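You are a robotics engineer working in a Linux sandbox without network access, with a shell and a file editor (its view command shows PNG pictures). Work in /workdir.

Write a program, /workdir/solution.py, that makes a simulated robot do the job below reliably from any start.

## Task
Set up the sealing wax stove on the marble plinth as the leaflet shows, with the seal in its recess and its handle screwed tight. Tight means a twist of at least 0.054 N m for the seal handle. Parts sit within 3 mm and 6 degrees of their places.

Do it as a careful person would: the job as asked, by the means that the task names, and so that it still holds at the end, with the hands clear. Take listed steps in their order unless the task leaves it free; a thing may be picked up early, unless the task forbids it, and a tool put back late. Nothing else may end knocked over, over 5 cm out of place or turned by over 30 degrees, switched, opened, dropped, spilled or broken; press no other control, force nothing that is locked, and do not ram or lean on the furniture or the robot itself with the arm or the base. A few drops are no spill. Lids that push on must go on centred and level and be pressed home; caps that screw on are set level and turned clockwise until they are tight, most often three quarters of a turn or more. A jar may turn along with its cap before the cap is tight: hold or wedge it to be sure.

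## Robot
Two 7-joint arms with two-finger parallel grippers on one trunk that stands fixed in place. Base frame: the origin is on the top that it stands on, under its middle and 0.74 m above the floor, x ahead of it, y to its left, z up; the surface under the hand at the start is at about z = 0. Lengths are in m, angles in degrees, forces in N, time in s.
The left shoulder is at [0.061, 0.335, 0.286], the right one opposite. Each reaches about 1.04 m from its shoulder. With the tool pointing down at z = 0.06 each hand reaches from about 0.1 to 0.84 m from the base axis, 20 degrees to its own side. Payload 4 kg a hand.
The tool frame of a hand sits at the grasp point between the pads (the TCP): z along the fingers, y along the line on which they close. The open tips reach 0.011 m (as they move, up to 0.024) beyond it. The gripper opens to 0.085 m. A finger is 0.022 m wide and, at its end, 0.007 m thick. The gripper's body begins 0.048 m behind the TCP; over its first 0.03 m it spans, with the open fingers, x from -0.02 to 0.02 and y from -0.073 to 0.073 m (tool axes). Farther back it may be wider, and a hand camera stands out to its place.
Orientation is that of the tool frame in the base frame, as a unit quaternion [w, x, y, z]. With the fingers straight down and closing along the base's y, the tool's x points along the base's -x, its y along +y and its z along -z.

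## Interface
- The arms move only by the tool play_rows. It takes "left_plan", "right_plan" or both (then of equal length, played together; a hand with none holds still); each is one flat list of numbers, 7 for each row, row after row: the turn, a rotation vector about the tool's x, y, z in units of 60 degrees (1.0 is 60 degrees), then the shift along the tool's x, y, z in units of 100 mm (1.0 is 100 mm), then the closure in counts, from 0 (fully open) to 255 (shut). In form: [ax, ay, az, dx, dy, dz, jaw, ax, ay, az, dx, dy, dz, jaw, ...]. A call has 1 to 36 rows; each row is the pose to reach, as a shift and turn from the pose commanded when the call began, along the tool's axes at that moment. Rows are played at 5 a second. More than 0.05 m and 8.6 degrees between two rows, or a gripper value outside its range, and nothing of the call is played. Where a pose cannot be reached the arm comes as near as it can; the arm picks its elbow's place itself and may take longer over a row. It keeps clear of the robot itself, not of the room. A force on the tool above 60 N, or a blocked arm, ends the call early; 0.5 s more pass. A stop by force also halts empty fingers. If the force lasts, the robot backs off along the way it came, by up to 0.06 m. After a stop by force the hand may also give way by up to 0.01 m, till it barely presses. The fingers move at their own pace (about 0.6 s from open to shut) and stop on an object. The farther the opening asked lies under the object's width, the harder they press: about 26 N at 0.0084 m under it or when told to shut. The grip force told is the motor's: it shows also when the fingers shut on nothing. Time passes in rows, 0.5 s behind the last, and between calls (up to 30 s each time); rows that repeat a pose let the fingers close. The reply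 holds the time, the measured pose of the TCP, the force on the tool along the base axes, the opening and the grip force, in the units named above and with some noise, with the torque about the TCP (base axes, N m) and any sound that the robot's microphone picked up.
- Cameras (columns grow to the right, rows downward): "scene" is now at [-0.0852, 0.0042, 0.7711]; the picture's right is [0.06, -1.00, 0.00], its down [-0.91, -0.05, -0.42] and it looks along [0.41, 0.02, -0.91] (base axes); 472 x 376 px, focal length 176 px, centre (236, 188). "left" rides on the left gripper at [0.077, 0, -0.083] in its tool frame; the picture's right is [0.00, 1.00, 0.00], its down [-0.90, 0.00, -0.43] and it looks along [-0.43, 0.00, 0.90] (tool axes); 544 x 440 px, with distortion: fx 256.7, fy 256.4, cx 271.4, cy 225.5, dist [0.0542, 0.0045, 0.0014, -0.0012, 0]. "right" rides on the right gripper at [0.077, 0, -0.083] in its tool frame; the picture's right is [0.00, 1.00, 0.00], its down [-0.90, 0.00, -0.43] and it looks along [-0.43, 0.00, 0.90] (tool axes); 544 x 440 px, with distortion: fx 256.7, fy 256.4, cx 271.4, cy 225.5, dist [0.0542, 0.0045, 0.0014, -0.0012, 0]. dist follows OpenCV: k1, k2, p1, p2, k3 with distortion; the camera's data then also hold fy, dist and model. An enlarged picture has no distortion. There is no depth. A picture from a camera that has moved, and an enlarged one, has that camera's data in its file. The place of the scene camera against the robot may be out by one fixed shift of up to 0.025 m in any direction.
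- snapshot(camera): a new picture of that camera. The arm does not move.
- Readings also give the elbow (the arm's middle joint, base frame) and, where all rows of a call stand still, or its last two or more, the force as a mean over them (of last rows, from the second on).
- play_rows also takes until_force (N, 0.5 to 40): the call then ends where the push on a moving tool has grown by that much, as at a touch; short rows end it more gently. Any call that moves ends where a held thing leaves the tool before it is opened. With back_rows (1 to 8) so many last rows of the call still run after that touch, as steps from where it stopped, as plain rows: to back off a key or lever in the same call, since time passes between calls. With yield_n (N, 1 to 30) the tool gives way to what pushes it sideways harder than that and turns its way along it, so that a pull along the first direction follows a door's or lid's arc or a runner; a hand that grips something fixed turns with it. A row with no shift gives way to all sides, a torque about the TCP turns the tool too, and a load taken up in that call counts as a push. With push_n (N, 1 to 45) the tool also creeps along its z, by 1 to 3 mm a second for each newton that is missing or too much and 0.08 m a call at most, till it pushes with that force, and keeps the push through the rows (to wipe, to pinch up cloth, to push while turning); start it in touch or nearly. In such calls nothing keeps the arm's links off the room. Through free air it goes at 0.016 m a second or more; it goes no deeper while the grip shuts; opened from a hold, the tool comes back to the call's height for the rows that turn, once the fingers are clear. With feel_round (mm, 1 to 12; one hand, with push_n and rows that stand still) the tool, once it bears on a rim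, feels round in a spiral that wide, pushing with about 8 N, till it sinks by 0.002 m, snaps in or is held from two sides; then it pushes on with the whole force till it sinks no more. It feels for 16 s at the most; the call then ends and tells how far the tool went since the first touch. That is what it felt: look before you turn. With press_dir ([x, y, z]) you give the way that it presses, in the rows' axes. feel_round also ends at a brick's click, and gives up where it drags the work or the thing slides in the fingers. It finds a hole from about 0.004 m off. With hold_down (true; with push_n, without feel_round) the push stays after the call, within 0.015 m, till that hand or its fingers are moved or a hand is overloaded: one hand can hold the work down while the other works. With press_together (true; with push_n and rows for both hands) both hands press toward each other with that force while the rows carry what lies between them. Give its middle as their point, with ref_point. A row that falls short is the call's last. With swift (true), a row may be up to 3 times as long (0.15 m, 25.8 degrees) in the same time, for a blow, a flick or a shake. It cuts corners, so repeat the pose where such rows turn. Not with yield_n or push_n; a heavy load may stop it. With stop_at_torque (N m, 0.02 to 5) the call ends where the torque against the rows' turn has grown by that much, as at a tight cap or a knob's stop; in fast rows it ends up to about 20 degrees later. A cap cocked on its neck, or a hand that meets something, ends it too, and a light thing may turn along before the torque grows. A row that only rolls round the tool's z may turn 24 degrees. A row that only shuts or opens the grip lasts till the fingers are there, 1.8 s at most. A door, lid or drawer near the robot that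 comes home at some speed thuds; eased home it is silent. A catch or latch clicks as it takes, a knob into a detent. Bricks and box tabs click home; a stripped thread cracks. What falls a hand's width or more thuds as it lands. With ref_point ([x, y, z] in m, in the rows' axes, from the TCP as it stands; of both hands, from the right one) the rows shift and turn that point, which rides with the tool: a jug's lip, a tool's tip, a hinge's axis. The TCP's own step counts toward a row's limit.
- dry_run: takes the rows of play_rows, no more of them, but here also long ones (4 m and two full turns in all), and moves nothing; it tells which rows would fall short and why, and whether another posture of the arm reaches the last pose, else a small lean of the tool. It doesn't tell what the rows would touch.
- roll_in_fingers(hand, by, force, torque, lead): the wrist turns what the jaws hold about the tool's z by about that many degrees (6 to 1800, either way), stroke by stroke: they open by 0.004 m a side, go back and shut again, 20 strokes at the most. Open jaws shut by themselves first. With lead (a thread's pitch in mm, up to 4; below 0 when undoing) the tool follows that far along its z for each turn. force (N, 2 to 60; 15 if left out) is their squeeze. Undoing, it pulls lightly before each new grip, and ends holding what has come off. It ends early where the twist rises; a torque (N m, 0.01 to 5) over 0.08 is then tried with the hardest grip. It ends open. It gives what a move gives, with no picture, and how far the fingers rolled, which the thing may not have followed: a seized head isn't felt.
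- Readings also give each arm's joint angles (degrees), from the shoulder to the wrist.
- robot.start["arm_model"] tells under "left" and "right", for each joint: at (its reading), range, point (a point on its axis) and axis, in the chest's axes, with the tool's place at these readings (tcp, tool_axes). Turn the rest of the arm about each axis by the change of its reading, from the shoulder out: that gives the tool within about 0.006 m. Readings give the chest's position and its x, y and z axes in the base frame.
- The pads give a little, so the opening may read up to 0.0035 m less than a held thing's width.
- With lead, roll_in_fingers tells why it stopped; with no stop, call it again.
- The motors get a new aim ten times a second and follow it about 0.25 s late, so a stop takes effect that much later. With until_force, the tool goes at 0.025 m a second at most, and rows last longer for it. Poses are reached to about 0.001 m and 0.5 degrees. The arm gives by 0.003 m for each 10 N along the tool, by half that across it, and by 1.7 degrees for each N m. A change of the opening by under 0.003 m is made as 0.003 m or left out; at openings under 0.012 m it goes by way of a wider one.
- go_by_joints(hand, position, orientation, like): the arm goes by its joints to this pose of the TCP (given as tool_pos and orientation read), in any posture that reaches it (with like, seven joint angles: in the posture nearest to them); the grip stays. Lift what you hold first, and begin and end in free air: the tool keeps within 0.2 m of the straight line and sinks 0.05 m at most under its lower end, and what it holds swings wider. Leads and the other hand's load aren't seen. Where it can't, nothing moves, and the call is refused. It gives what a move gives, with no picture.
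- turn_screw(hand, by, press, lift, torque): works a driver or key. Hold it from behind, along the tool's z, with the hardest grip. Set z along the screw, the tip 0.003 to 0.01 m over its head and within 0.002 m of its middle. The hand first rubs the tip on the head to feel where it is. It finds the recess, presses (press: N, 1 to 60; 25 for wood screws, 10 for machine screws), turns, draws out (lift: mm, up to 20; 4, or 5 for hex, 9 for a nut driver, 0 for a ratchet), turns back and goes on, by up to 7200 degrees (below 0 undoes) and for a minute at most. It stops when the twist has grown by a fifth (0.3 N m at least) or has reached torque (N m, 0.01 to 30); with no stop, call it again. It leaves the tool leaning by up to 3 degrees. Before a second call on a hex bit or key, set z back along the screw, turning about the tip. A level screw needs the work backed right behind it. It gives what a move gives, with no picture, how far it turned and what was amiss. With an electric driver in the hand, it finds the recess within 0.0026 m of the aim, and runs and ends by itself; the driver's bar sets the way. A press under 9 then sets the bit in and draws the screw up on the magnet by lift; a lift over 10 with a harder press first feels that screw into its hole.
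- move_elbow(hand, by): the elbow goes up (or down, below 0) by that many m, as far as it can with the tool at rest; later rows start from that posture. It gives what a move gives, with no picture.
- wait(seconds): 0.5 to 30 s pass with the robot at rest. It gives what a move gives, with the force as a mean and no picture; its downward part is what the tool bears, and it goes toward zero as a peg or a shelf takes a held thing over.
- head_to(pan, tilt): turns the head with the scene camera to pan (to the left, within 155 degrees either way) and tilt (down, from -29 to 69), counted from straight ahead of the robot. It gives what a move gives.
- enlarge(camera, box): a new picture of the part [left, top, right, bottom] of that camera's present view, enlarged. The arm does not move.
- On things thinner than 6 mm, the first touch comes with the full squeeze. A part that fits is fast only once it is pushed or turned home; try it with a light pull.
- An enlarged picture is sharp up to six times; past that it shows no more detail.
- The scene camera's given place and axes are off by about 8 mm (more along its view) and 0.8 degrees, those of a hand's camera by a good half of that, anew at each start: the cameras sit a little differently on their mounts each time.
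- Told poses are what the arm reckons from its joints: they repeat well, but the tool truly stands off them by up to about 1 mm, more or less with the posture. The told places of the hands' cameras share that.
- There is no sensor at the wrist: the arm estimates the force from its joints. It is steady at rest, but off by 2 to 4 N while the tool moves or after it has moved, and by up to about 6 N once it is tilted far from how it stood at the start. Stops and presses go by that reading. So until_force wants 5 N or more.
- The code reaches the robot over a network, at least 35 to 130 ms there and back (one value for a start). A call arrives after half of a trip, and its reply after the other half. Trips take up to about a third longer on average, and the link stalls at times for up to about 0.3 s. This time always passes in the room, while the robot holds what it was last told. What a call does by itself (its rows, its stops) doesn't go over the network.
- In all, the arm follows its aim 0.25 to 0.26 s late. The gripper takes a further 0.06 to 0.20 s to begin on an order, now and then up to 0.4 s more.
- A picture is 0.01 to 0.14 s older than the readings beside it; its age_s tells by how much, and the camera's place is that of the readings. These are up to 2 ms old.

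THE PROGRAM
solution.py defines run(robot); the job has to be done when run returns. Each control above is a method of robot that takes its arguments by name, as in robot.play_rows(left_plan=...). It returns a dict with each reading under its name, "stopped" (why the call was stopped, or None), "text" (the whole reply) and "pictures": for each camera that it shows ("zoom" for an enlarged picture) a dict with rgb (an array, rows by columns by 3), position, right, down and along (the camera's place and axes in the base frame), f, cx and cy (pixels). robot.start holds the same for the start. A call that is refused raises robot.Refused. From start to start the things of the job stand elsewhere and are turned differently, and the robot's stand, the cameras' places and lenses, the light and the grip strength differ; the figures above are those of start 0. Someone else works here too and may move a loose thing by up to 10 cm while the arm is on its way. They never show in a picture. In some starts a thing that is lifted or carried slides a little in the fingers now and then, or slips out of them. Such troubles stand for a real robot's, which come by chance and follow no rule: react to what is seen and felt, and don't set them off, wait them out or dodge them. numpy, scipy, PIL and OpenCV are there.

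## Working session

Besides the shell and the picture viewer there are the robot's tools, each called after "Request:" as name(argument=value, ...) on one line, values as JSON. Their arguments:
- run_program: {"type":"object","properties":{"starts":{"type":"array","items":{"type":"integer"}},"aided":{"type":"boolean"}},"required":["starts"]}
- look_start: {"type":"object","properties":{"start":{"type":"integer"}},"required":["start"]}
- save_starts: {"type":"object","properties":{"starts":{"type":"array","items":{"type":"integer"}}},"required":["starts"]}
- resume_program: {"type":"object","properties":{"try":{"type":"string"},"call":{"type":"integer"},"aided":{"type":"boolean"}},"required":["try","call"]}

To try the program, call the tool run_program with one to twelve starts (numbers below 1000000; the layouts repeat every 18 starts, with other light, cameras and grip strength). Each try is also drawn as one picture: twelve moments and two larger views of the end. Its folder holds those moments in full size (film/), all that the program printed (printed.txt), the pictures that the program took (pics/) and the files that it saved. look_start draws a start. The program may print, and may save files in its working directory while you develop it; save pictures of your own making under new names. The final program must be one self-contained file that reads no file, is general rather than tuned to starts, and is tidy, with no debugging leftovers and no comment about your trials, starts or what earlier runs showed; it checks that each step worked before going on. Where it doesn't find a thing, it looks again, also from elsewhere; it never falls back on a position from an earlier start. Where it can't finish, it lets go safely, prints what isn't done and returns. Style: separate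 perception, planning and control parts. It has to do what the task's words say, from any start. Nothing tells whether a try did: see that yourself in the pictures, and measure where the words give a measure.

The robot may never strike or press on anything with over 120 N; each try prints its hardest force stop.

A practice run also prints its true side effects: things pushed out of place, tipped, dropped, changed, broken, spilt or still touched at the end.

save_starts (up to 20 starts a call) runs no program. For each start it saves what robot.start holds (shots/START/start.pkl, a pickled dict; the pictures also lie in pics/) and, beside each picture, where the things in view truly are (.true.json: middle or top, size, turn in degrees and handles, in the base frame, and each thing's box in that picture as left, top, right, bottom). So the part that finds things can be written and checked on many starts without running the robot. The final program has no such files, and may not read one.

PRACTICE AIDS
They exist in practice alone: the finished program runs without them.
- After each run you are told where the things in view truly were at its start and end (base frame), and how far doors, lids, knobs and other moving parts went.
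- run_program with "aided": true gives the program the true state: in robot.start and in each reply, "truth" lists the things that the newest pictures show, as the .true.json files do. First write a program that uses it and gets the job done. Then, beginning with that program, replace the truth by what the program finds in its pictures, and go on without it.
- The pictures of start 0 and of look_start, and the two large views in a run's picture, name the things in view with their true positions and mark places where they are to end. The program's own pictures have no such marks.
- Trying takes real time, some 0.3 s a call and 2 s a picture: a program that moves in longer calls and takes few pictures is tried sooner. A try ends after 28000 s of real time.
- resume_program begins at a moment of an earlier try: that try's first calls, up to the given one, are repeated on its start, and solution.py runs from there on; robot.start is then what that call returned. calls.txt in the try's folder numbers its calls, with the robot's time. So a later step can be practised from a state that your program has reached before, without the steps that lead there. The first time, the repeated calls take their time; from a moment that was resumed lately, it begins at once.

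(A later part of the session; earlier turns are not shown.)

Request:
run_program(starts=[0,11,12,14], aided=true)

```text
start 0: the program ran to its end; ended at 268 s after 201 calls; force stops 0; side effects: none; picture: runs/014_start0/film.png
truly, at the start (base frame, m): marble plinth middle [0.335, 0.036, 0.026], turned 160.0 degrees; tea light middle [0.25, 0.219, 0.019], turned 139.0 degrees; brass pillar middle [0.26, 0.275, 0.046], turned -90.0 degrees; brass pillar middle [0.33, 0.275, 0.046], turned -90.0 degrees; stove plate middle [0.36, 0.195, 0.027], turned -90.0 degrees; melting spoon middle [0.356, -0.285, 0.024], turned -109.0 degrees; square seal head middle [0.188, -0.261, 0.014], turned 88.0 degrees; seal handle middle [0.147, -0.047, 0.013], turned -99.0 degrees; blue project board middle [0.34, 0.035, 0.012], turned -90.0 degrees; wax stove leaflet middle [0.612, -0.038, 0.133], turned -89.0 degrees; towel middle [0.315, 0.658, 0.008], its own corners [[0.434, 0.808, 0.003], [0.252, 0.822, 0.001], [0.238, 0.507, 0.001], [0.368, 0.501, 0.001]], 44% lying open
truly, at the end (base frame, m): marble plinth middle [0.335, 0.036, 0.026], turned 160.0 degrees; stove plate middle [0.368, 0.024, 0.087], turned -110.0 degrees; melting spoon middle [0.402, 0.012, 0.094], turned 160.0 degrees; square seal head middle [0.188, -0.261, 0.014], turned 88.0 degrees; seal handle middle [0.147, -0.047, 0.013], turned -99.0 degrees; towel middle [0.315, 0.658, 0.008], its own corners [[0.434, 0.808, 0.003], [0.252, 0.822, 0.001], [0.238, 0.507, 0.001], [0.368, 0.501, 0.001]], 44% lying open
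seal head: no hand can get at it
seal head: no hand can get at it
seal head: no hand can get at it
seal head: no hand can get at it
seal head: no hand can get at it
seal head: no hand can get at it
seal head: no hand can get at it
seal head: no hand can get at it
seal head: no hand can get at it
seal head: no hand can get at it
seal head: no hand can get at it
seal head: no hand can get at it
seal head: no hand can get at it
seal head: no hand can get at it
Stopped: the seal head won't go into its seat
Not in place: seal head, seal handle

start 11: the program ran to its end; ended at 527 s after 351 calls; force stops 0; side effects: none; picture: runs/014_start11/film.png
truly, at the start (base frame, m): marble plinth middle [0.3, 0.035, 0.026], turned -90.0 degrees; tea light middle [0.399, 0.095, 0.019], turned -96.0 degrees; brass pillar middle [0.26, 0.335, 0.046], turned -90.0 degrees; brass pillar middle [0.26, 0.275, 0.046], turned -90.0 degrees; brass pillar middle [0.33, 0.335, 0.046], turned -90.0 degrees; brass pillar middle [0.33, 0.275, 0.046], turned -90.0 degrees; stove plate middle [0.36, 0.195, 0.027], turned -90.0 degrees; melting spoon middle [0.448, -0.26, 0.019], turned 75.0 degrees; square seal head middle [0.162, -0.114, 0.011], turned -86.0 degrees; seal handle middle [0.275, -0.185, 0.024], turned -79.0 degrees; blue project board middle [0.34, 0.035, 0.012], turned -90.0 degrees; wax stove leaflet middle [0.597, 0.073, 0.133], turned -89.0 degrees; towel middle [0.315, 0.658, 0.008], its own corners [[0.434, 0.808, 0.003], [0.252, 0.822, 0.001], [0.238, 0.507, 0.001], [0.367, 0.502, 0.001]], 44% lying open
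truly, at the end (base frame, m): marble plinth middle [0.3, 0.035, 0.026], turned -90.0 degrees; tea light middle [0.3, 0.07, 0.043], turned -92.0 degrees; brass pillar middle [0.321, 0.091, 0.059], turned -90.0 degrees; brass pillar middle [0.279, 0.091, 0.059], turned -90.0 degrees; brass pillar middle [0.279, 0.049, 0.059], turned -112.0 degrees; brass pillar middle [0.321, 0.049, 0.059], turned -90.0 degrees; stove plate middle [0.301, 0.07, 0.087], turned -90.0 degrees; melting spoon middle [0.299, 0.106, 0.094], turned -89.0 degrees; square seal head middle [0.3, -0.017, 0.043], turned -2.0 degrees; seal handle middle [0.3, -0.017, 0.089], turned 97.0 degrees; towel middle [0.315, 0.658, 0.008], its own corners [[0.434, 0.808, 0.003], [0.252, 0.822, 0.001], [0.238, 0.507, 0.001], [0.367, 0.502, 0.001]], 44% lying open
seal head: the right hand fell short of its aim (None)
The stove is set up and the seal's handle is tight.

start 12: the program ran to its end; ended at 101 s after 87 calls; force stops 0; side effects: pillar is still touched; picture: runs/014_start12/film.png
truly, at the start (base frame, m): marble plinth middle [0.327, -0.201, 0.026], turned -19.0 degrees; tea light middle [0.403, 0.172, 0.019], turned -167.0 degrees; brass pillar middle [0.26, 0.235, 0.046], turned -90.0 degrees; brass pillar middle [0.26, 0.175, 0.046], turned -90.0 degrees; brass pillar middle [0.33, 0.235, 0.046], turned -90.0 degrees; brass pillar middle [0.33, 0.175, 0.046], turned -90.0 degrees; stove plate middle [0.36, 0.095, 0.027], turned -90.0 degrees; melting spoon middle [0.283, -0.397, 0.019], turned 41.0 degrees; square seal head middle [0.162, -0.113, 0.014], turned 75.0 degrees; seal handle middle [0.129, -0.331, 0.013], turned -20.0 degrees; wax stove leaflet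 middle [0.595, -0.065, 0.133], turned -90.0 degrees; blue project board middle [0.34, -0.065, 0.012], turned -90.0 degrees; towel middle [0.315, 0.558, 0.008], its own corners [[0.434, 0.708, 0.003], [0.252, 0.722, 0.001], [0.238, 0.407, 0.001], [0.368, 0.401, 0.001]], 44% lying open
truly, at the end (base frame, m): marble plinth middle [0.327, -0.201, 0.026], turned -19.0 degrees; tea light middle [0.294, -0.19, 0.043], turned 176.0 degrees; brass pillar middle [0.294, 0.582, 0.217], turned -74.0 degrees; brass pillar middle [0.28, -0.163, 0.059], turned -75.0 degrees; brass pillar middle [0.33, 0.235, 0.046], turned -90.0 degrees; brass pillar middle [0.33, 0.175, 0.046], turned -90.0 degrees; stove plate middle [0.36, 0.095, 0.027], turned -90.0 degrees; melting spoon middle [0.283, -0.397, 0.019], turned 41.0 degrees; square seal head middle [0.162, -0.113, 0.014], turned 75.0 degrees; seal handle middle [0.129, -0.331, 0.013], turned -20.0 degrees; towel middle [0.315, 0.558, 0.008], its own corners [[0.434, 0.708, 0.003], [0.252, 0.722, 0.001], [0.238, 0.407, 0.001], [0.368, 0.401, 0.001]], 44% lying open
pillar: the plinth is no longer where it was
pillar: the left hand fell short of its aim (None)
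pillar: it or the plinth has shifted
pillar: there is no room to set it down
pillar: there is no room to set it down
pillar: there is no room to set it down
pillar: there is no room to set it down
pillar: there is no room to set it down
pillar: there is no room to set it down
pillar: there is no room to set it down
pillar: there is no room to set it down
pillar: there is no room to set it down
pillar: there is no room to set it down
pillar: there is no room to set it down
Stopped: the pillar won't go into its seat
Not in place: pillar, pillar, pillar, plate, spoon, seal head, seal handle

start 14: the program ran to its end; ended at 35 s after 27 calls; force stops 0; side effects: none; picture: runs/014_start14/film.png
truly, at the start (base frame, m): marble plinth middle [0.298, 0.004, 0.026], turned 91.0 degrees; tea light middle [0.213, 0.257, 0.019], turned -114.0 degrees; brass pillar middle [0.26, 0.335, 0.046], turned -90.0 degrees; brass pillar middle [0.26, 0.275, 0.046], turned -90.0 degrees; brass pillar middle [0.33, 0.335, 0.046], turned -90.0 degrees; brass pillar middle [0.33, 0.275, 0.046], turned -90.0 degrees; stove plate middle [0.36, 0.195, 0.027], turned -90.0 degrees; melting spoon middle [0.483, -0.219, 0.015], turned 167.0 degrees; square seal head middle [0.214, -0.275, 0.025], turned 131.0 degrees; seal handle middle [0.173, -0.23, 0.018], turned -121.0 degrees; blue project board middle [0.34, 0.035, 0.012], turned -90.0 degrees; wax stove leaflet middle [0.595, 0.047, 0.133], turned -91.0 degrees; towel middle [0.315, 0.658, 0.008], its own corners [[0.434, 0.808, 0.003], [0.252, 0.822, 0.001], [0.238, 0.507, 0.001], [0.367, 0.502, 0.001]], 44% lying open
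truly, at the end (base frame, m): marble plinth middle [0.298, 0.004, 0.026], turned 91.0 degrees; tea light middle [0.213, 0.257, 0.019], turned -114.0 degrees; brass pillar middle [0.26, 0.335, 0.046], turned -90.0 degrees; brass pillar middle [0.26, 0.275, 0.046], turned -90.0 degrees; brass pillar middle [0.33, 0.335, 0.046], turned -90.0 degrees; brass pillar middle [0.33, 0.275, 0.046], turned -90.0 degrees; stove plate middle [0.36, 0.195, 0.027], turned -90.0 degrees; melting spoon middle [0.483, -0.219, 0.015], turned 167.0 degrees; square seal head middle [0.214, -0.275, 0.025], turned 131.0 degrees; seal handle middle [0.173, -0.23, 0.018], turned -121.0 degrees; towel middle [0.315, 0.658, 0.008], its own corners [[0.434, 0.808, 0.003], [0.252, 0.822, 0.001], [0.238, 0.507, 0.001], [0.367, 0.502, 0.001]], 44% lying open
tea light: no hand can get at it
tea light: no hand can get at it
tea light: no hand can get at it
tea light: no hand can get at it
tea light: no hand can get at it
tea light: no hand can get at it
tea light: no hand can get at it
tea light: no hand can get at it
tea light: no hand can get at it
tea light: no hand can get at it
tea light: no hand can get at it
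tea light: no hand can get at it
tea light: no hand can get at it
tea light: no hand can get at it
Stopped: the tea light won't go into its seat
Not in place: tea light, pillar, pillar, pillar, pillar, plate, spoon, seal head, seal handle
```

```bash
cd /workdir; cut -c1-175 runs/014_start11/trace.txt
```

```text
   5.4 c4   p2  travel(right) ok [386.0,-210.0,357.0] lean7 d0.54 f10 b90 r-19 q[45.0,10.0,33.0,88.0,-7.0,90.0,-12.0]
  10.6 c6   p2  travel(left) ok [386.0,160.0,357.0] lean7 d0.55 f12 b90 r-26 q[36.0,12.0,14.0,84.0,-5.0,91.0,-21.0]
  11.6 c9   p4  calibrate [-0.4,0.4,-3.4] [0.06,0.16,-0.03] 0.64
  11.6 c9   p4  calibrate [-0.1,1.7,-2.7] [-0.02,0.08,0.77] 0.44
  12.8 c12  p6  calibrate [-3.2,-0.6,4.3] [0.15,-0.13,-0.48] 0.65
  12.8 c12  p6  calibrate [-2.5,0.8,4.5] [0.19,-0.48,-1.06] 0.51
  12.8 c12  p6  find_board() 0.43 [340.7,35.4,-0.2]
  12.8 c13  p7  accept(pillar) ok s[0.7] [261.3,274.7,47.0] err[1.3,-0.3,1.0] tilt 0/0
  12.8 c14  p8  accept(pillar) ok s[0.56] [261.5,334.5,47.0] err[1.5,-0.5,1.0] tilt 0/0
  12.8 c15  p9  accept(pillar) ok s[0.49] [331.0,274.4,47.0] err[1.0,-0.6,1.0] tilt 0/0
  12.8 c16  p10 accept(pillar) NO s[0.38] [333.3,331.6,47.0] err[3.3,-3.4,1.0] tilt 0/0
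  12.8 c16  p10 identify(pillar)
  12.8 c17  p11  accept(pillar) NO s[0.2] [297.3,-214.0,44.0] err[-32.7,-489.0,-2.0] tilt 0/0
  12.8 c18  p12  accept(pillar) NO s[0.18] [274.3,-240.4,18.3] err[14.3,-515.4,-27.7] tilt 94/0
  12.8 c19  p13  accept(pillar) NO s[0.13] [258.4,-225.8,18.1] err[-1.6,-500.8,-27.9] tilt 87/0
  12.8 c20  p14  accept(pillar) NO s[0.16] [266.8,-233.6,17.7] err[6.8,-508.6,-28.3] tilt 88/0
  12.8 c21  p15  accept(pillar) NO s[0.23] [447.1,-241.0,18.1] err[117.1,-516.0,-27.9] tilt 86/0
  12.8 c22  p16  accept(pillar) NO s[0.16] [191.4,-114.2,33.0] err[-68.6,-389.2,-13.0] tilt 0/0
  12.8 c23  p17  accept(pillar) NO s[0.18] [170.3,-132.0,6.1] err[-89.7,-407.0,-39.9] tilt 91/0
  12.8 c23  p17 identify(plinth)
  12.8 c24  p18  accept(plinth) ok s[0.78] [299.9,35.2,25.2] err[-0.1,0.2,-0.8] tilt 0/0
  12.8 c24  p18 identify(plate)
  12.8 c25  p19  accept(plate) ok s[0.78] [360.5,194.6,27.1] err[0.5,-0.4,0.1] tilt 0/0
  12.8 c25  p19 identify(tea light)
  12.8 c26  p20  accept(tea light) ok s[0.85] [399.0,94.6,19.0] err[-0.0,-0.4,-0.0] tilt 0/0
  12.8 c26  p20 identify(spoon)
  12.8 c27  p21  accept(spoon) ok s[0.76] [446.4,-260.7,18.9] err[-1.6,-0.7,-0.1] tilt 9/9
  12.8 c27  p21 identify(seal handle)
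  12.8 c28  p22  accept(seal handle) ok s[0.71] [273.3,-184.7,24.3] err[-1.7,0.3,0.3] tilt 85/84
  12.8 c28  p22 identify(seal head)
  12.8 c29  p23  accept(seal head) ok s[0.63] [160.1,-113.0,10.4] err[-1.9,1.0,-0.6] tilt 123/126
  12.8 c29  p23 install(tea light)
  12.8 c29  p23  fetch(tea light)
  29.7 c31  p23   travel(right) ok [300.0,-580.0,220.0] lean0 d0.42 f11 b57 r16 q[-2.0,16.0,56.0,112.0,-15.0,60.0,34.0]
  31.8 c33  p23   travel(left) ok [399.0,95.0,113.0] lean0 d0.44 f29 b42 r-32 q[43.0,29.0,12.0,109.0,-8.0,43.0,-24.0]
  31.8 c33  p23   locate(left,tea light)
  32.7 c35  p24    accept(tea light) ok s[0.86] d[-0.5,0.1,-0.2] r[0.0,-0.0,-0.0] err[-0.5,-0.4,-0.2] tilt 0/0
  37.3 c36  p24   creep() ok left[-0.7,-0.4,-0.0]
  39.4 c38  p25   sight_load(left) s[0.77,0.78] d[-0.7,-0.2,-0.4] r[0.7,-1.1,-0.0] loose d[-0.8,-0.2,-0.6] r[1.2,-1.1,0.0] gap38.1 err[-1.1,-0.6,-0.6] tilt 1/0
  41.8 c41  p25  travel(left) ok [301.0,71.0,102.0] lean2 d0.38 f25 b36 r-44 q[55.0,25.0,12.0,120.0,-11.0,37.0,-34.0]
  41.8 c41  p25  insert(left)
  42.8 c43  p26   sight_load(left) s[0.56,0.57] d[-0.0,0.1,-0.1] r[0.0,-0.1,-0.0] loose d[-0.1,0.2,-0.2] r[-0.8,-0.1,0.0] gap38.1 err[-1.6,-0.5,-0.9] tilt 0/1
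  42.8 c43  p26   accept(plinth) ok s[0.79] d[-0.5,-0.7,-0.4] r[-0.0,0.0,0.1] err[-0.6,-0.5,-1.2] tilt 0/0
  44.9 c44  p26   creep() ok left[-0.7,0.2,-0.1]
  45.9 c46  p27   sight_load(left) s[0.43,0.4] d[-0.1,0.0,0.0] r[-0.0,-0.0,0.0] loose d[1.4,0.3,3.2] r[-1.9,2.0,0.1] gap38.1 err[-1.0,-0.7,-0.3] tilt 0/1
  45.9 c46  p27   accept(plinth) ok s[0.81] d[-0.3,-0.1,0.3] r[-0.1,-0.0,-0.1] err[-0.9,-0.6,-1.0] tilt 0/0
  48.8 c47  p27   creep() ok left[-0.2,0.0,3.0]
  51.9 c51  p28  accept(plinth) ok s[0.78] d[0.3,0.1,-0.2] r[0.0,-0.0,-0.0] err[-0.6,-0.5,-1.1] tilt 0/0
  51.9 c51  p28  is_seated(tea light) ok s[0.7] d[0.3,0.2,-0.3] r[0.9,-1.5,0.0] err[-0.5,-0.5,-0.7] tilt 0/0
  51.9 c51  p28 install(pillar)
  51.9 c51  p28  fetch(pillar)
  54.2 c53  p28   travel(left) ok [276.0,274.0,143.0] lean10 d0.32 f12 b47 r-10 q[27.0,12.0,18.0,131.0,-7.0,48.0,-3.0]
  54.2 c53  p28   locate(left,pillar)
  55.1 c55  p29    accept(pillar) ok s[0.67] d[-0.8,0.3,-0.1] r[-0.0,0.0,0.0] err[0.4,-0.0,0.8] tilt 0/0
  59.1 c56  p29   creep() ok left[0.4,0.0,-0.6]
  60.4 c58  p30   sight_load(left) s[0.63,0.57] d[-0.0,0.0,-0.1] r[-0.2,0.3,0.0] loose d[-1.3,0.1,-1.5] r[-0.4,-0.2,0.0] gap11.9 err[0.4,0.0,0.7] tilt 0/0
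  64.0 c61  p30  travel(left) ok [281.0,91.0,120.0] lean10 d0.39 f24 b46 r-36 q[50.0,24.0,12.0,119.0,-15.0,47.0,-28.0]
  64.0 c61  p30  insert(left)
  65.0 c63  p31   sight_load(left) s[0.66,0.66] d[0.0,0.0,-0.0] r[0.0,0.0,0.0] loose d[-0.8,0.0,-1.0] r[0.0,-0.4,0.0] gap11.9 err[-0.3,-0.5,0.5] tilt 0/1
  65.0 c63  p31   accept(plinth) ok s[0.74] d[-0.1,0.2,0.3] r[0.0,0.0,0.0] err[-0.6,-0.4,-0.9] tilt 0/0
  66.9 c64  p31   creep() ok left[-0.3,0.7,-0.3]
  67.9 c66  p32   sight_load(left) s[0.63,0.7] d[0.0,0.0,-0.0] r[0.0,-0.0,0.0] loose d[-2.1,0.2,-2.3] r[0.1,-1.1,0.0] gap11.9 err[0.2,-0.7,0.5] tilt 0/1
  67.9 c66  p32   accept(plinth) ok s[0.72] d[0.0,-0.0,-0.2] r[0.0,-0.0,-0.0] err[-0.6,-0.4,-1.0] tilt 0/0
  71.0 c67  p32   creep() ok left[0.1,-0.6,4.3]
  74.4 c71  p33  accept(plinth) ok s[0.77] d[0.2,0.2,0.2] r[-0.0,-0.0,0.0] err[-0.4,-0.2,-0.9] tilt 0/0
  78.8 c73  p33  travel(left) ok [300.0,580.0,220.0] lean0 d0.42 f11 b57 r16 q[-13.0,12.0,40.0,112.0,-9.0,58.0,28.0]
  83.7 c75  p33  travel(right) ok [278.0,104.0,165.0] lean0 d0.52 f32 b58 r26 q[70.0,32.0,10.0,91.0,-6.0,58.0,32.0]
  84.7 c77  p34  accept(plinth) ok s[0.75] d[-0.5,-0.4,0.3] r[-0.1,0.1,0.0] err[-0.9,-0.6,-0.6] tilt 0/0
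  84.7 c77  p34  is_seated(pillar) ok s[0.6] d[-0.2,-0.3,-0.2] r[-0.2,0.0,-0.0] err[-0.9,-0.5,-0.1] tilt 0/0
  84.7 c77  p34 install(pillar)
  84.7 c77  p34  fetch(pillar)
  90.7 c79  p34   travel(right) ok [300.0,-580.0,220.0] lean0 d0.42 f11 b57 r16 q[-1.0,15.0,56.0,113.0,-14.0,60.0,33.0]
  93.4 c81  p34   travel(left) ok [276.0,334.0,143.0] lean10 d0.31 f11 b47 r-0 q[16.0,11.0,20.0,132.0,-4.0,48.0,8.0]
  93.4 c81  p34   locate(left,pillar)
  94.4 c83  p35    accept(pillar) ok s[0.65] d[-0.9,0.2,-0.1] r[-0.0,0.1,0.0] err[0.6,-0.3,0.8] tilt 0/0
  98.3 c84  p35   creep() ok left[0.1,0.2,-0.0]
  99.5 c86  p36   sight_load(left) s[0.62,0.41] d[0.1,0.0,-0.2] r[-0.1,0.3,0.0] loose d[-0.3,0.1,1.3] r[-0.2,4.2,0.0] gap11.9 err[0.7,-0.2,0.7] tilt 0/0
 103.6 c89  p36  travel(left) ok [323.0,91.0,121.0] lean10 d0.42 f27 b49 r-32 q[46.0,27.0,11.0,112.0,-14.0,50.0,-26.0]
 103.6 c89  p36  insert(left)
 104.5 c91  p37   sight_load(left) s[0.67,0.67] d[-0.0,0.0,-0.0] r[-0.0,-0.0,0.0] loose d[-1.2,0.1,-1.3] r[-0.2,-0.6,0.0] gap11.9 err[-0.2,-0.6,0.4] tilt 0/0
 104.5 c91  p37   accept(plinth) ok s[0.71] d[0.0,0.4,-0.4] r[0.1,-0.1,-0.1] err[-0.8,-0.2,-0.9] tilt 0/0
 106.7 c92  p37   creep() ok left[-0.3,-0.1,-0.3]
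 107.6 c94  p38   sight_load(left) s[0.66,0.7] d[0.0,0.0,-0.0] r[-0.0,-0.0,0.0] loose d[-1.7,0.0,-1.9] r[-0.2,-1.0,-0.0] gap11.9 err[-0.1,-0.6,0.7] tilt 0/1
 107.6 c94  p38   accept(plinth) ok s[0.69] d[-0.3,-0.1,-0.0] r[-0.0,0.0,0.0] err[-1.1,-0.3,-0.9] tilt 0/0
 110.8 c95  p38   creep() ok left[0.3,-0.2,4.0]
 114.0 c99  p39  accept(plinth) ok s[0.73] d[0.5,-0.2,0.1] r[0.0,-0.0,0.0] err[-0.6,-0.5,-0.8] tilt 0/0
 114.0 c99  p39  is_seated(pillar) ok s[0.6] d[-0.5,-0.0,-0.2] r[-0.2,-0.1,-0.0] err[-0.6,-0.6,-0.3] tilt 0/0
 114.0 c99  p39 install(pillar)
 114.0 c99  p39  fetch(pillar)
 116.2 c101 p39   travel(left) ok [331.0,274.0,144.0] lean0 d0.32 f11 b39 r-12 q[27.0,11.0,18.0,131.0,-5.0,39.0,-4.0]
 116.2 c101 p39   locate(left,pillar)
 117.1 c103 p40    accept(pillar) ok s[0.64] d[-0.8,0.4,-0.1] r[-0.0,0.0,0.0] err[0.2,-0.2,0.9] tilt 0/0
 121.0 c104 p40   creep() ok left[0.1,0.6,-0.6]
 122.2 c106 p41   sight_load(left) s[0.65,0.43] d[0.1,0.4,-0.1] r[-0.3,0.2,0.0] loose d[-1.5,0.5,-0.3] r[-0.3,3.0,0.0] gap11.9 err[0.3,-0.8,0.8] tilt 0/0
 126.5 c109 p41  travel(left) ok [320.0,48.0,120.0] lean1 d0.41 f25 b41 r-49 q[55.0,25.0,10.0,115.0,-5.0,41.0,-42.0]
 126.5 c109 p41  insert(left)
 127.5 c111 p42   sight_load(left) s[0.55,0.57] d[0.0,0.1,-0.0] r[0.0,-0.0,0.0] loose d[-0.9,0.1,-1.5] r[0.2,-0.6,0.0] gap11.9 err[-0.5,-0.4,0.2] tilt 0/0
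 127.5 c111 p42   accept(plinth) ok s[0.73] d[-0.1,0.2,-0.2] r[0.0,0.0,0.1] err[-0.7,-0.3,-1.0] tilt 0/0
 129.6 c112 p42   creep() ok left[0.1,0.3,0.0]
 130.5 c114 p43   sight_load(left) s[0.55,0.6] d[0.0,0.1,-0.0] r[0.0,-0.0,0.0] loose d[-1.2,0.1,-1.9] r[0.2,-0.7,0.0] gap11.9 err[0.4,-0.2,0.7] tilt 0/0
 130.5 c114 p43   accept(plinth) ok s[0.72] d[0.2,-0.0,-0.0] r[-0.0,0.0,0.0] err[-0.6,-0.3,-1.1] tilt 0/0
 133.7 c115 p43   creep() ok left[0.4,-0.1,4.3]
 136.8 c119 p44  accept(plinth) ok s[0.74] d[0.3,0.1,0.0] r[0.0,-0.1,-0.1] err[-0.3,-0.2,-1.0] tilt 0/0
 136.8 c119 p44  is_seated(pillar) ok s[0.51] d[-0.6,0.1,-0.1] r[0.5,0.3,-0.0] err[-0.5,-0.2,-0.5] tilt 0/0
 136.8 c119 p44 install(pillar)
 136.8 c119 p44  fetch(pillar)
 136.8 c119 p44   search(pillar)
 139.2 c121 p44    travel(left) ok [378.0,35.0,303.0] lean12 d0.51 f12 b66 r-53 q[59.0,12.0,12.0,96.0,7.0,65.0,-50.0]
 141.5 c123 p45    identify(pillar)
 141.5 c124 p46     accept(pillar) ok s[0.8] [331.4,334.0,46.9] err[1.4,-1.0,0.9] tilt 0/0
 144.8 c126 p46   travel(left) ok [332.0,334.0,144.0] lean0 d0.32 f10 b38 r-6 q[20.0,10.0,24.0,132.0,-7.0,39.0,3.0]
 144.8 c126 p46   locate(left,pillar)
 145.8 c128 p47    accept(pillar) ok s[0.8,0.62] d[-0.8,0.7,-0.1] r[-0.0,0.0,0.0] err[0.6,-0.2,0.8] tilt 0/0
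 150.3 c129 p47   creep() ok left[0.3,0.2,0.7]
 151.4 c131 p48   sight_load(left) s[0.57,0.54] d[-0.2,0.0,-0.1] r[-0.2,0.2,0.0] loose d[-1.2,-0.0,-1.5] r[-0.3,-0.1,0.0] gap11.9 err[0.4,-0.2,0.8] tilt 0/0
 156.0 c134 p48  travel(left) ok [279.0,49.0,121.0] lean1 d0.39 f23 b39 r-39 q[59.0,22.0,8.0,119.0,-4.0,39.0,-33.0]
 156.0 c134 p48  insert(left)
 157.0 c136 p49   sight_load(left) s[0.6,0.61] d[-0.0,0.0,-0.0] r[0.0,-0.0,0.0] loose d[-0.5,0.1,-0.8] r[0.1,-0.3,0.0] gap11.9 err[-0.2,-0.6,0.4] tilt 0/0
 157.0 c136 p49   accept(plinth) ok s[0.81] d[-0.2,-0.2,0.1] r[-0.1,0.0,0.0] err[-0.5,-0.4,-0.9] tilt 0/0
 159.0 c137 p49   creep() ok left[-0.3,-0.4,0.1]
 159.9 c139 p50   sight_load(left) s[0.64,0.65] d[-0.0,-0.0,-0.0] r[-0.0,0.0,-0.0] loose d[-1.0,0.2,-1.7] r[-0.1,-0.5,-0.0] gap11.9 err[0.3,-0.8,1.0] tilt 0/0
 159.9 c139 p50   accept(plinth) ok s[0.8] d[0.1,-0.1,-0.1] r[-0.0,-0.0,0.0] err[-0.4,-0.5,-1.0] tilt 0/0
 163.1 c140 p50   creep() ok left[0.6,0.1,4.1]
 166.3 c144 p51  accept(plinth) ok s[0.84] d[0.3,-0.2,0.1] r[0.0,0.1,-0.1] err[-0.1,-0.6,-0.9] tilt 0/0
 166.3 c144 p51  is_seated(pillar) ok s[0.58] d[-0.0,0.1,-0.1] r[-0.7,-0.0,0.0] err[-0.2,-1.5,-0.4] tilt 0/0
 166.3 c144 p51 install(plate)
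 166.3 c144 p51  fetch(plate)
 168.4 c146 p51   travel(left) ok [360.0,195.0,110.0] lean0 d0.36 f21 b35 r-25 q[34.0,21.0,13.0,125.0,-8.0,35.0,-15.0]
 168.4 c146 p51   locate(left,plate)
 169.8 c148 p52    accept(plate) ok s[0.72] d[-0.7,0.1,-0.1] r[0.0,-0.0,0.0] err[-0.2,-0.3,-0.1] tilt 0/0
 173.5 c149 p52   creep() ok left[0.4,-0.3,0.3]
 174.8 c151 p53   sight_load(left) s[0.8,0.8] d[-0.3,-0.4,-0.0] r[-0.2,0.0,-0.1] loose d[-0.3,-0.4,-0.1] r[-0.3,0.0,-0.1] gap58.1 err[-0.4,-0.7,-0.1] tilt 0/0
 178.4 c154 p53  travel(left) ok [300.0,70.0,135.0] lean0 d0.39 f21 b41 r-48 q[57.0,21.0,12.0,119.0,-6.0,41.0,-40.0]
 178.4 c154 p53  insert(left)
 179.4 c156 p54   sight_load(left) s[0.82,0.82] d[-0.0,0.0,-0.0] r[-0.0,-0.0,0.0] loose d[-0.1,0.0,-0.1] r[-0.1,0.0,0.1] gap58.1 err[-0.1,-0.6,0.4] tilt 0/0
 179.4 c156 p54   accept(plinth) ok s[0.69] d[-0.2,0.3,0.1] r[0.1,-0.0,-0.0] err[-0.3,-0.3,-0.8] tilt 0/0
 181.4 c157 p54   creep() ok left[-0.8,0.3,-0.2]
 182.4 c159 p55   sight_load(left) s[0.81,0.81] d[-0.0,-0.0,-0.0] r[-0.0,-0.0,0.0] loose d[-0.0,-0.0,-0.0] r[-0.0,0.0,0.0] gap58.1 err[0.0,-0.2,-0.1] tilt 0/0
 182.4 c159 p55   accept(plinth) ok s[0.68] d[-0.2,-0.0,-0.1] r[-0.0,-0.0,0.1] err[-0.4,-0.4,-0.9] tilt 0/0
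 185.8 c160 p55   creep() ok left[0.6,-0.3,3.2]
 188.9 c164 p56  accept(plinth) ok s[0.72] d[0.2,0.2,-0.0] r[0.0,0.0,0.0] err[-0.2,-0.2,-0.9] tilt 0/0
 188.9 c164 p56  is_seated(plate) ok s[0.77] d[0.4,-0.3,0.1] r[0.1,0.1,-0.1] err[-0.2,-0.2,-0.4] tilt 0/0
 188.9 c164 p56 install(spoon)
 188.9 c164 p56  fetch(spoon)
 193.6 c166 p56   travel(left) ok [300.0,580.0,220.0] lean0 d0.42 f11 b57 r16 q[-13.0,12.0,40.0,112.0,-9.0,58.0,27.0]
 197.8 c168 p56   travel(right) ok [443.0,-268.0,111.0] lean10 d0.43 f29 b46 r49 q[31.0,30.0,21.0,111.0,-2.0,45.0,63.0]
 197.8 c168 p56   locate(right,spoon)
 198.7 c170 p57    accept(spoon) ok s[0.71] d[1.5,0.1,-0.2] r[0.2,3.8,0.2] err[-0.1,-0.6,-0.3] tilt 9/9
 203.2 c171 p57   creep() ok left[0.2,0.4,0.1]
 204.8 c173 p58   sight_load(right) s[0.72,0.74] d[0.3,-0.2,-0.2] r[-0.3,-0.0,-0.3] loose d[0.2,-0.4,-0.4] r[-0.9,-0.5,-0.4] gap12.2 err[0.1,-0.8,-0.5] tilt 9/9
 212.4 c177 p58  elbow {'hand': 'right', 'by': 0.026966157789035883}
 212.4 c177 p58  travel(right) ok [300.0,120.0,155.0] lean18 d0.46 f28 b34 r-133 q[75.0,29.0,27.0,106.0,-38.0,39.0,-114.0]
 212.4 c177 p58  insert(right)
 213.3 c179 p59   sight_load(right) s[0.62,0.72] d[-0.3,-0.0,0.0] r[0.0,0.0,-0.3] loose d[-0.3,0.2,-0.1] r[1.0,1.9,-0.6] gap12.2 err[0.3,-0.3,-0.0] tilt 0/2
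 213.3 c179 p59   accept(plinth) ok s[0.75] d[-0.2,5.4,0.2] r[-0.1,0.0,-0.2] err[-0.4,5.2,-0.7] tilt 0/0
 215.4 c180 p59   creep() ok left[-0.6,-0.4,-0.4]
 216.3 c182 p60   sight_load(right) s[0.68,0.74] d[-0.0,-0.0,-0.0] r[0.0,0.0,-0.2] loose d[0.0,0.2,-0.2] r[0.8,1.6,-0.4] gap12.2 err[-0.5,-0.1,0.3] tilt 0/2
 216.3 c182 p60   accept(plinth) ok s[0.66] d[-0.3,-0.9,0.0] r[-0.0,-0.0,0.0] err[-0.8,4.3,-0.7] tilt 0/0
 219.6 c183 p60   creep() ok left[0.4,0.4,0.2]
 222.7 c187 p61  accept(plinth) ok s[0.7] d[0.5,10.1,0.0] r[0.0,-0.0,0.0] err[-0.3,14.4,-0.7] tilt 0/0
 228.2 c189 p61  travel(right) ok [300.0,123.0,200.0] lean0 d0.56 f33 b66 r28 q[57.0,33.0,-9.0,81.0,6.0,66.0,23.0]
 229.7 c191 p62  accept(plinth) ok s[0.77] d[-0.3,-15.1,0.5] r[-0.1,0.0,0.1] err[-0.5,-0.6,-0.2] tilt 0/0
 229.7 c191 p62  is_seated(spoon) ok s[0.69] d[-1.1,0.9,-0.3] r[-0.4,-0.1,1.5] err[0.7,-1.5,-0.1] tilt 0/0
 229.7 c191 p62 install(seal head)
 229.7 c191 p62  fetch(seal head)
 235.8 c193 p62   travel(right) ok [300.0,-580.0,220.0] lean0 d0.42 f11 b57 r16 q[-18.0,12.0,34.0,112.0,-8.0,58.0,26.0]
 240.8 c195 p62   travel(left) ok [166.0,-114.0,104.0] lean1 d0.48 f35 b47 r-80 q[88.0,34.0,16.0,101.0,-12.0,47.0,-70.0]
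 240.8 c195 p62   locate(left,seal head)
 242.5 c197 p63    accept(seal head) ok s[0.48,0.65] d[10.8,-0.7,6.9] r[100.9,6.9,-147.7] err[9.0,0.3,6.3] tilt 54/126
 252.4 c200 p63   elbow {'hand': 'left', 'by': 0.07217286065309836}
 252.4 c200 p63   travel(left) ok [239.0,-109.0,75.0] lean50 d0.60 f61 b85 r146 q[40.0,61.0,-11.0,73.0,-28.0,81.0,141.0]
 252.4 c200 p63   locate(left,seal head)
 253.4 c202 p64    accept(seal head) ok s[0.65,0.67] d[-0.0,0.3,-0.3] r[0.0,2.1,-0.3] err[9.0,0.6,6.1] tilt 56/126
 259.2 c203 p64   creep() ok left[-0.6,0.0,-0.1]
 260.4 c205 p65   sight_load(left) s[0.5,0.5] d[-0.6,0.2,0.0] r[-0.2,0.1,-0.4] loose d[-0.5,0.1,0.1] r[-0.7,0.2,-0.5] gap24.1 err[9.4,0.8,6.1] tilt 56/126
 263.7 c208 p65  travel(left) ok [297.0,-18.0,97.0] lean6 d0.42 f30 b36 r113 q[67.0,30.0,10.0,113.0,-0.0,35.0,122.0]
 263.7 c208 p65  insert(left)
 264.7 c210 p66   sight_load(left) s[0.44,0.45] d[-0.0,-0.0,-0.0] r[0.0,-0.0,-0.0] loose d[-0.6,-0.0,0.6] r[-0.0,-1.2,-0.1] gap24.1 err[-0.0,-0.1,11.5] tilt 0/178
 264.7 c210 p66   accept(plinth) ok s[0.78] d[0.0,0.2,-0.5] r[0.1,0.1,-0.2] err[-0.5,-0.5,-0.7] tilt 0/0
 266.8 c211 p66   creep() ok left[0.4,0.3,-0.6]
 267.8 c213 p67   sight_load(left) s[0.43,0.43] d[-0.0,0.0,0.0] r[0.0,0.0,-0.0] loose d[-1.0,0.1,1.3] r[0.2,0.2,-0.3] gap24.1 err[-0.3,-0.5,11.4] tilt 0/178
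 267.8 c213 p67   accept(plinth) ok s[0.67] d[0.1,-0.1,-0.1] r[-0.0,-0.0,-0.0] err[-0.4,-0.6,-0.8] tilt 0/0
 271.1 c215 p67   creep() NO left[0.1,0.0,14.9]
 288.2 c216 p67   feel_way_in() went[-0.2,-0.2,0.0]
 290.0 c219 p67  travel(left) ok [297.0,-18.0,96.0] lean6 d0.42 f30 b36 r113 q[64.0,30.0,6.0,112.0,3.0,35.0,120.0]
 290.0 c219 p67  insert(left)
 290.9 c221 p68   sight_load(left) s[0.45,0.46] d[0.0,-0.0,0.0] r[-0.0,-0.0,0.0] loose d[-0.6,0.0,0.9] r[-0.1,-0.3,0.2] gap24.1 err[-0.6,-0.2,12.1] tilt 0/178
 290.9 c221 p68   accept(plinth) ok s[0.78] d[-0.2,0.2,0.0] r[0.0,0.0,-0.0] err[-0.6,-0.4,-0.8] tilt 0/0
 293.0 c222 p68   creep() ok left[0.5,0.0,-0.4]
 294.0 c224 p69   sight_load(left) s[0.43,0.44] d[-0.1,0.0,-0.0] r[-0.0,0.0,0.0] loose d[-0.9,0.1,1.1] r[0.6,-0.1,0.3] gap24.1 err[-0.5,-0.7,11.4] tilt 0/178
 294.0 c224 p69   accept(plinth) ok s[0.67] d[0.1,-0.3,-0.2] r[-0.0,-0.1,0.1] err[-0.4,-0.7,-1.0] tilt 0/0
 297.3 c226 p69   creep() NO left[-0.2,-0.5,15.2]
 314.2 c227 p69   feel_way_in() went[-0.5,0.3,0.0]
 315.0 c228 p69  set_down(left)
 317.3 c230 p69   travel(left) ok [398.0,-106.0,78.0] lean6 d0.56 f46 b52 r88 q[62.0,46.0,12.0,83.0,-3.0,52.0,97.0]
 318.2 c232 p70   sight_load(left) s[0.47,0.52] d[0.0,-0.0,0.1] r[0.0,-0.1,0.0] loose d[-0.2,-0.1,-0.0] r[1.1,-2.4,-0.0] gap24.1 err[-0.8,-0.9,11.4] tilt 0/178
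 321.5 c234 p70   creep() NO left[1.0,-0.5,3.8]
 324.8 c236 p70   creep() NO left[0.0,0.1,19.6]
 327.1 c238 p70   locate(left,seal head)
 328.0 c240 p71    accept(seal head) ok s[0.49] d[-2.4,-0.8,-7.8] r[79.5,47.1,-154.1] err[-3.1,-2.7,3.4] tilt 62/180
 328.0 c240 p71  fetch(seal head)
 331.2 c242 p71   travel(left) ok [362.0,-127.0,108.0] lean30 d0.57 f48 b64 r58 q[86.0,49.0,24.0,80.0,14.0,58.0,73.0]
 331.2 c242 p71   locate(left,seal head)
 332.2 c244 p72    accept(seal head) ok s[0.57,0.69] d[9.0,5.3,-6.1] r[93.6,57.7,142.0] err[5.9,2.6,-2.7] tilt 137/180
 337.4 c246 p72   travel(left) ok [429.0,-86.0,111.0] lean20 d0.60 f49 b67 r120 q[36.0,48.0,-4.0,73.0,-18.0,66.0,118.0]
 337.4 c246 p72   locate(left,seal head)
 338.4 c248 p73    accept(seal head) ok s[0.69,0.62] d[-1.2,-0.6,0.0] r[9.9,-15.4,0.8] err[4.7,2.0,-2.7] tilt 119/180
 345.4 c249 p73   creep() ok left[-0.4,0.4,0.3]
 346.6 c251 p74   sight_load(left) s[0.34,0.67] d[-0.7,0.1,4.1] r[-2.4,4.0,-0.7] loose d[-0.7,0.1,4.1] r[-2.4,4.0,-0.7] gap24.1 err[4.0,2.2,1.4] tilt 124/179
 347.7 c252 p74  set_down(left)
 350.2 c254 p74   travel(left) ok [390.0,-99.0,73.0] lean23 d0.44 f38 b17 r112 q[66.0,38.0,11.0,109.0,20.0,14.0,132.0]
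 351.2 c256 p75   sight_load(left) s[0.8,0.8] d[0.1,0.0,-0.1] r[0.0,0.0,-0.0] loose d[0.2,-0.0,-0.2] r[0.1,0.2,-0.1] gap24.1 err[2.6,-2.5,4.2] tilt 90/146
 353.4 c257 p75   creep() ok left[0.1,-0.6,0.2]
 355.6 c258 p75   creep() ok left[0.4,-0.8,13.5]
 357.7 c260 p75   locate(left,seal head)
 358.7 c262 p76    accept(seal head) ok s[0.64] d[-13.3,7.5,-5.4] r[-2.2,-3.9,0.5] err[0.7,-1.8,0.1] tilt 86/90
 358.7 c262 p76  fetch(seal head)
 367.3 c264 p76   travel(left) ok [300.0,580.0,220.0] lean0 d0.42 f11 b57 r16 q[3.0,18.0,63.0,112.0,-18.0,61.0,38.0]
 371.8 c266 p76   travel(right) ok [422.0,-117.0,103.0] lean30 d0.52 f44 b70 r-33 q[24.0,44.0,14.0,90.0,-29.0,73.0,-25.0]
 371.8 c266 p76   locate(right,seal head)
 372.7 c268 p77    accept(seal head) ok s[0.82,0.69] d[-0.6,1.7,-0.3] r[2.5,4.6,0.2] err[0.1,-0.1,-0.2] tilt 91/90
 379.4 c269 p77   creep() ok left[-1.1,-0.4,-0.2]
 380.7 c271 p78   sight_load(right) s[0.54,0.54] d[-0.5,-0.5,-0.4] r[0.1,0.4,-0.0] loose d[-0.7,-0.4,-0.6] r[0.6,1.1,-0.2] gap24.1 err[-0.4,0.3,-0.6] tilt 91/90
 381.8 c272 p78  set_down(right)
 392.1 c275 p78   travel(right) TROUBLE the right hand fell short of its aim (None)
 392.1 c275 p78  set_down(right)
 400.0 c278 p78   elbow {'hand': 'right', 'by': 0.025705844525731436}
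 400.0 c278 p78   travel(right) ok [408.0,-119.0,78.0] lean36 d0.46 f43 b58 r124 q[2.0,44.0,-10.0,103.0,-31.0,56.0,118.0]
 400.9 c280 p79   sight_load(right) s[0.59,0.61] d[0.1,0.1,-0.2] r[-0.1,-0.1,0.0] loose d[-0.1,0.1,-1.0] r[-0.9,-0.7,0.2] gap24.1 err[-0.4,0.4,-0.6] tilt 30/29
 403.1 c281 p79   creep() ok left[0.0,0.4,-0.1]
 405.7 c282 p79   creep() ok left[0.0,-0.7,6.7]
 408.6 c284 p79   locate(right,seal head)
 409.5 c286 p80    accept(seal head) ok s[0.44] d[0.2,-5.3,-5.1] r[21.7,-25.3,-87.4] err[-0.2,-0.6,-0.6] tilt 0/0
 409.5 c286 p80  fetch(seal head)
 413.0 c288 p80   travel(right) ok [401.0,-111.0,114.0] lean0 d0.43 f28 b42 r79 q[36.0,28.0,5.0,110.0,-3.0,42.0,82.0]
 413.0 c288 p80   locate(right,seal head)
 413.9 c290 p81    accept(seal head) ok s[0.5,0.7] d[0.2,-0.2,-0.0] r[0.0,0.0,-0.0] err[0.0,-0.8,-0.6] tilt 0/0
 421.0 c291 p81   creep() ok left[-0.4,-0.2,-0.0]
 422.2 c293 p82   sight_load(right) s[0.67,0.69] d[-0.4,-0.0,-0.1] r[-0.3,-0.1,-0.1] loose d[-0.4,-0.2,-0.4] r[-0.9,-0.2,-0.2] gap24.1 err[0.6,-0.8,-0.7] tilt 0/0
 424.7 c296 p82  travel(right) ok [299.0,-18.0,96.0] lean0 d0.41 f29 b37 r37 q[60.0,29.0,11.0,114.0,-9.0,38.0,47.0]
 424.7 c296 p82  insert(right)
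 425.7 c298 p83   sight_load(right) s[0.65,0.63] d[-0.0,0.0,-0.0] r[-0.0,-0.0,-0.0] loose d[0.1,0.5,1.3] r[3.4,-0.6,-0.1] gap24.1 err[-0.1,-0.8,-0.1] tilt 0/1
 425.7 c298 p83   accept(plinth) ok s[0.8] d[0.7,0.3,0.2] r[-0.0,0.0,0.0] err[0.2,-0.4,-0.8] tilt 0/0
 428.0 c299 p83   creep() ok left[0.3,0.4,-0.3]
 428.9 c301 p84   sight_load(right) s[0.62,0.62] d[0.0,0.1,-0.1] r[-0.0,-0.0,-0.0] loose d[0.0,0.4,1.2] r[3.8,-0.3,-0.1] gap24.1 err[0.4,-0.9,0.0] tilt 0/0
 428.9 c301 p84   accept(plinth) ok s[0.81] d[-0.1,0.0,-0.1] r[-0.1,-0.0,0.1] err[0.1,-0.4,-0.9] tilt 0/0
 432.2 c302 p84   creep() ok left[-0.1,-0.0,3.2]
 435.5 c306 p85  accept(plinth) ok s[0.84] d[0.2,0.2,0.3] r[-0.1,-0.0,-0.1] err[0.3,-0.2,-0.6] tilt 0/0
 435.5 c306 p85  is_seated(seal head) ok s[0.6] d[-0.2,-0.5,-0.3] r[2.5,0.1,-0.1] err[0.1,-0.2,-0.4] tilt 0/0
 435.5 c306 p85 install(seal handle)
 435.5 c306 p85  fetch(seal handle)
 440.3 c308 p85   travel(right) ok [300.0,-580.0,220.0] lean0 d0.42 f11 b57 r16 q[-1.0,16.0,57.0,113.0,-15.0,60.0,34.0]
 445.8 c310 p85   travel(left) ok [260.0,-116.0,94.0] lean40 d0.31 f33 b28 r-10 q[76.0,35.0,26.0,135.0,-133.0,38.0,149.0]
 445.8 c310 p85   locate(left,seal handle)
 447.0 c312 p86    accept(seal handle) ok s[0.69] d[-2.1,-1.2,-0.3] r[-0.0,-0.0,1.6] err[-1.8,0.1,-0.1] tilt 85/85
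 451.0 c313 p86   creep() ok left[-0.4,0.2,-0.1]
 452.2 c315 p87   sight_load(left) s[0.66,0.67] d[0.4,-0.2,0.1] r[0.1,0.0,-0.0] loose d[0.4,-0.2,0.9] r[1.7,0.4,-0.0] gap28.6 err[-1.4,-1.2,0.0] tilt 85/84
 453.3 c316 p87  set_down(left)
 457.9 c318 p87   travel(left) ok [250.0,-115.0,110.0] lean44 d0.47 f43 b57 r-41 q[47.0,44.0,10.0,103.0,-61.0,63.0,-37.0]
 458.8 c320 p88   sight_load(left) s[0.71,0.72] d[-0.1,0.1,0.0] r[-0.1,-0.0,0.0] loose d[0.1,0.4,0.0] r[-0.8,0.5,-0.0] gap28.6 err[-0.6,0.2,-0.6] tilt 0/1
 461.0 c321 p88   creep() ok left[0.3,-0.2,-0.5]
 463.5 c322 p88   creep() ok left[0.3,0.1,7.5]
 465.8 c324 p88   locate(left,seal handle)
 466.8 c326 p89    accept(seal handle) ok s[0.71] d[0.3,0.5,0.4] r[0.3,-0.1,0.0] err[-1.0,0.8,-0.6] tilt 0/0
 466.8 c326 p89  fetch(seal handle)
 469.2 c328 p89   travel(left) ok [240.0,-124.0,152.0] lean0 d0.52 f33 b56 r-80 q[85.0,34.0,26.0,92.0,-17.0,57.0,-65.0]
 469.2 c328 p89   locate(left,seal handle)
 470.1 c330 p90    accept(seal handle) ok s[0.7,0.54] d[0.1,-0.4,0.1] r[0.0,-0.1,-0.0] err[-0.8,0.4,-0.5] tilt 0/0
 475.4 c331 p90   creep() ok left[-0.1,0.2,0.3]
 476.8 c333 p91   sight_load(left) s[0.47,0.46] d[-0.4,-0.0,0.1] r[-0.1,-0.4,-0.0] loose d[-0.4,0.4,-1.0] r[-1.3,0.3,-0.0] gap28.9 err[-1.2,-0.7,-0.5] tilt 0/0
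 479.5 c336 p91  travel(left) ok [301.0,-17.0,159.0] lean0 d0.46 f26 b51 r-70 q[75.0,27.0,28.0,105.0,-16.0,53.0,-54.0]
 479.5 c336 p91  insert(left)
 480.5 c338 p92   sight_load(left) s[0.42,0.43] d[-0.1,-0.1,0.1] r[0.0,-0.0,0.0] loose d[-0.3,-0.2,0.1] r[0.3,-0.7,0.0] gap28.9 err[-0.7,-0.9,0.1] tilt 0/1
 480.5 c338 p92   accept(plinth) ok s[0.65] d[-0.4,-0.0,-0.2] r[0.2,-0.0,0.2] err[-0.1,-0.2,-0.9] tilt 0/0
 482.7 c339 p92   creep() ok left[0.3,0.3,0.3]
 483.7 c341 p93   sight_load(left) s[0.41,0.4] d[0.0,0.0,-0.0] r[0.0,-0.0,-0.0] loose d[-2.3,-0.6,-5.4] r[0.1,-0.6,-0.0] gap28.9 err[-0.6,-0.9,0.5] tilt 0/0
 483.7 c341 p93   accept(plinth) ok s[0.66] d[0.1,0.1,0.4] r[-0.0,-0.0,-0.1] err[0.0,-0.2,-0.5] tilt 0/0
 486.4 c342 p93   creep() ok left[-0.6,-0.3,3.4]
 486.4 c342 p93  screw_in(left,seal handle)
 493.8 c343 p93   rolled 100.0 strokes 2
 501.4 c344 p93   rolled 100.0 strokes 2
 516.3 c345 p93   rolled 100.0 strokes 3
 519.4 c349 p94  accept(plinth) ok s[0.81] d[-0.6,-0.4,-0.1] r[0.0,-0.0,-0.0] err[-0.5,-0.6,-0.6] tilt 0/0
 519.4 c349 p94  is_seated(seal handle) ok s[0.51] d[1.3,-1.1,0.5] r[0.7,1.2,0.0] err[-0.7,-0.4,-4.6] tilt 0/0
 519.4 c349 p94 withdraw()
 526.8 c351 p94  travel(left) ok [300.0,580.0,220.0] lean0 d0.42 f11 b57 r16 q[-39.0,11.0,8.0,111.0,-2.0,58.0,18.0]
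 526.8 c351 p94 END cpu 53
```

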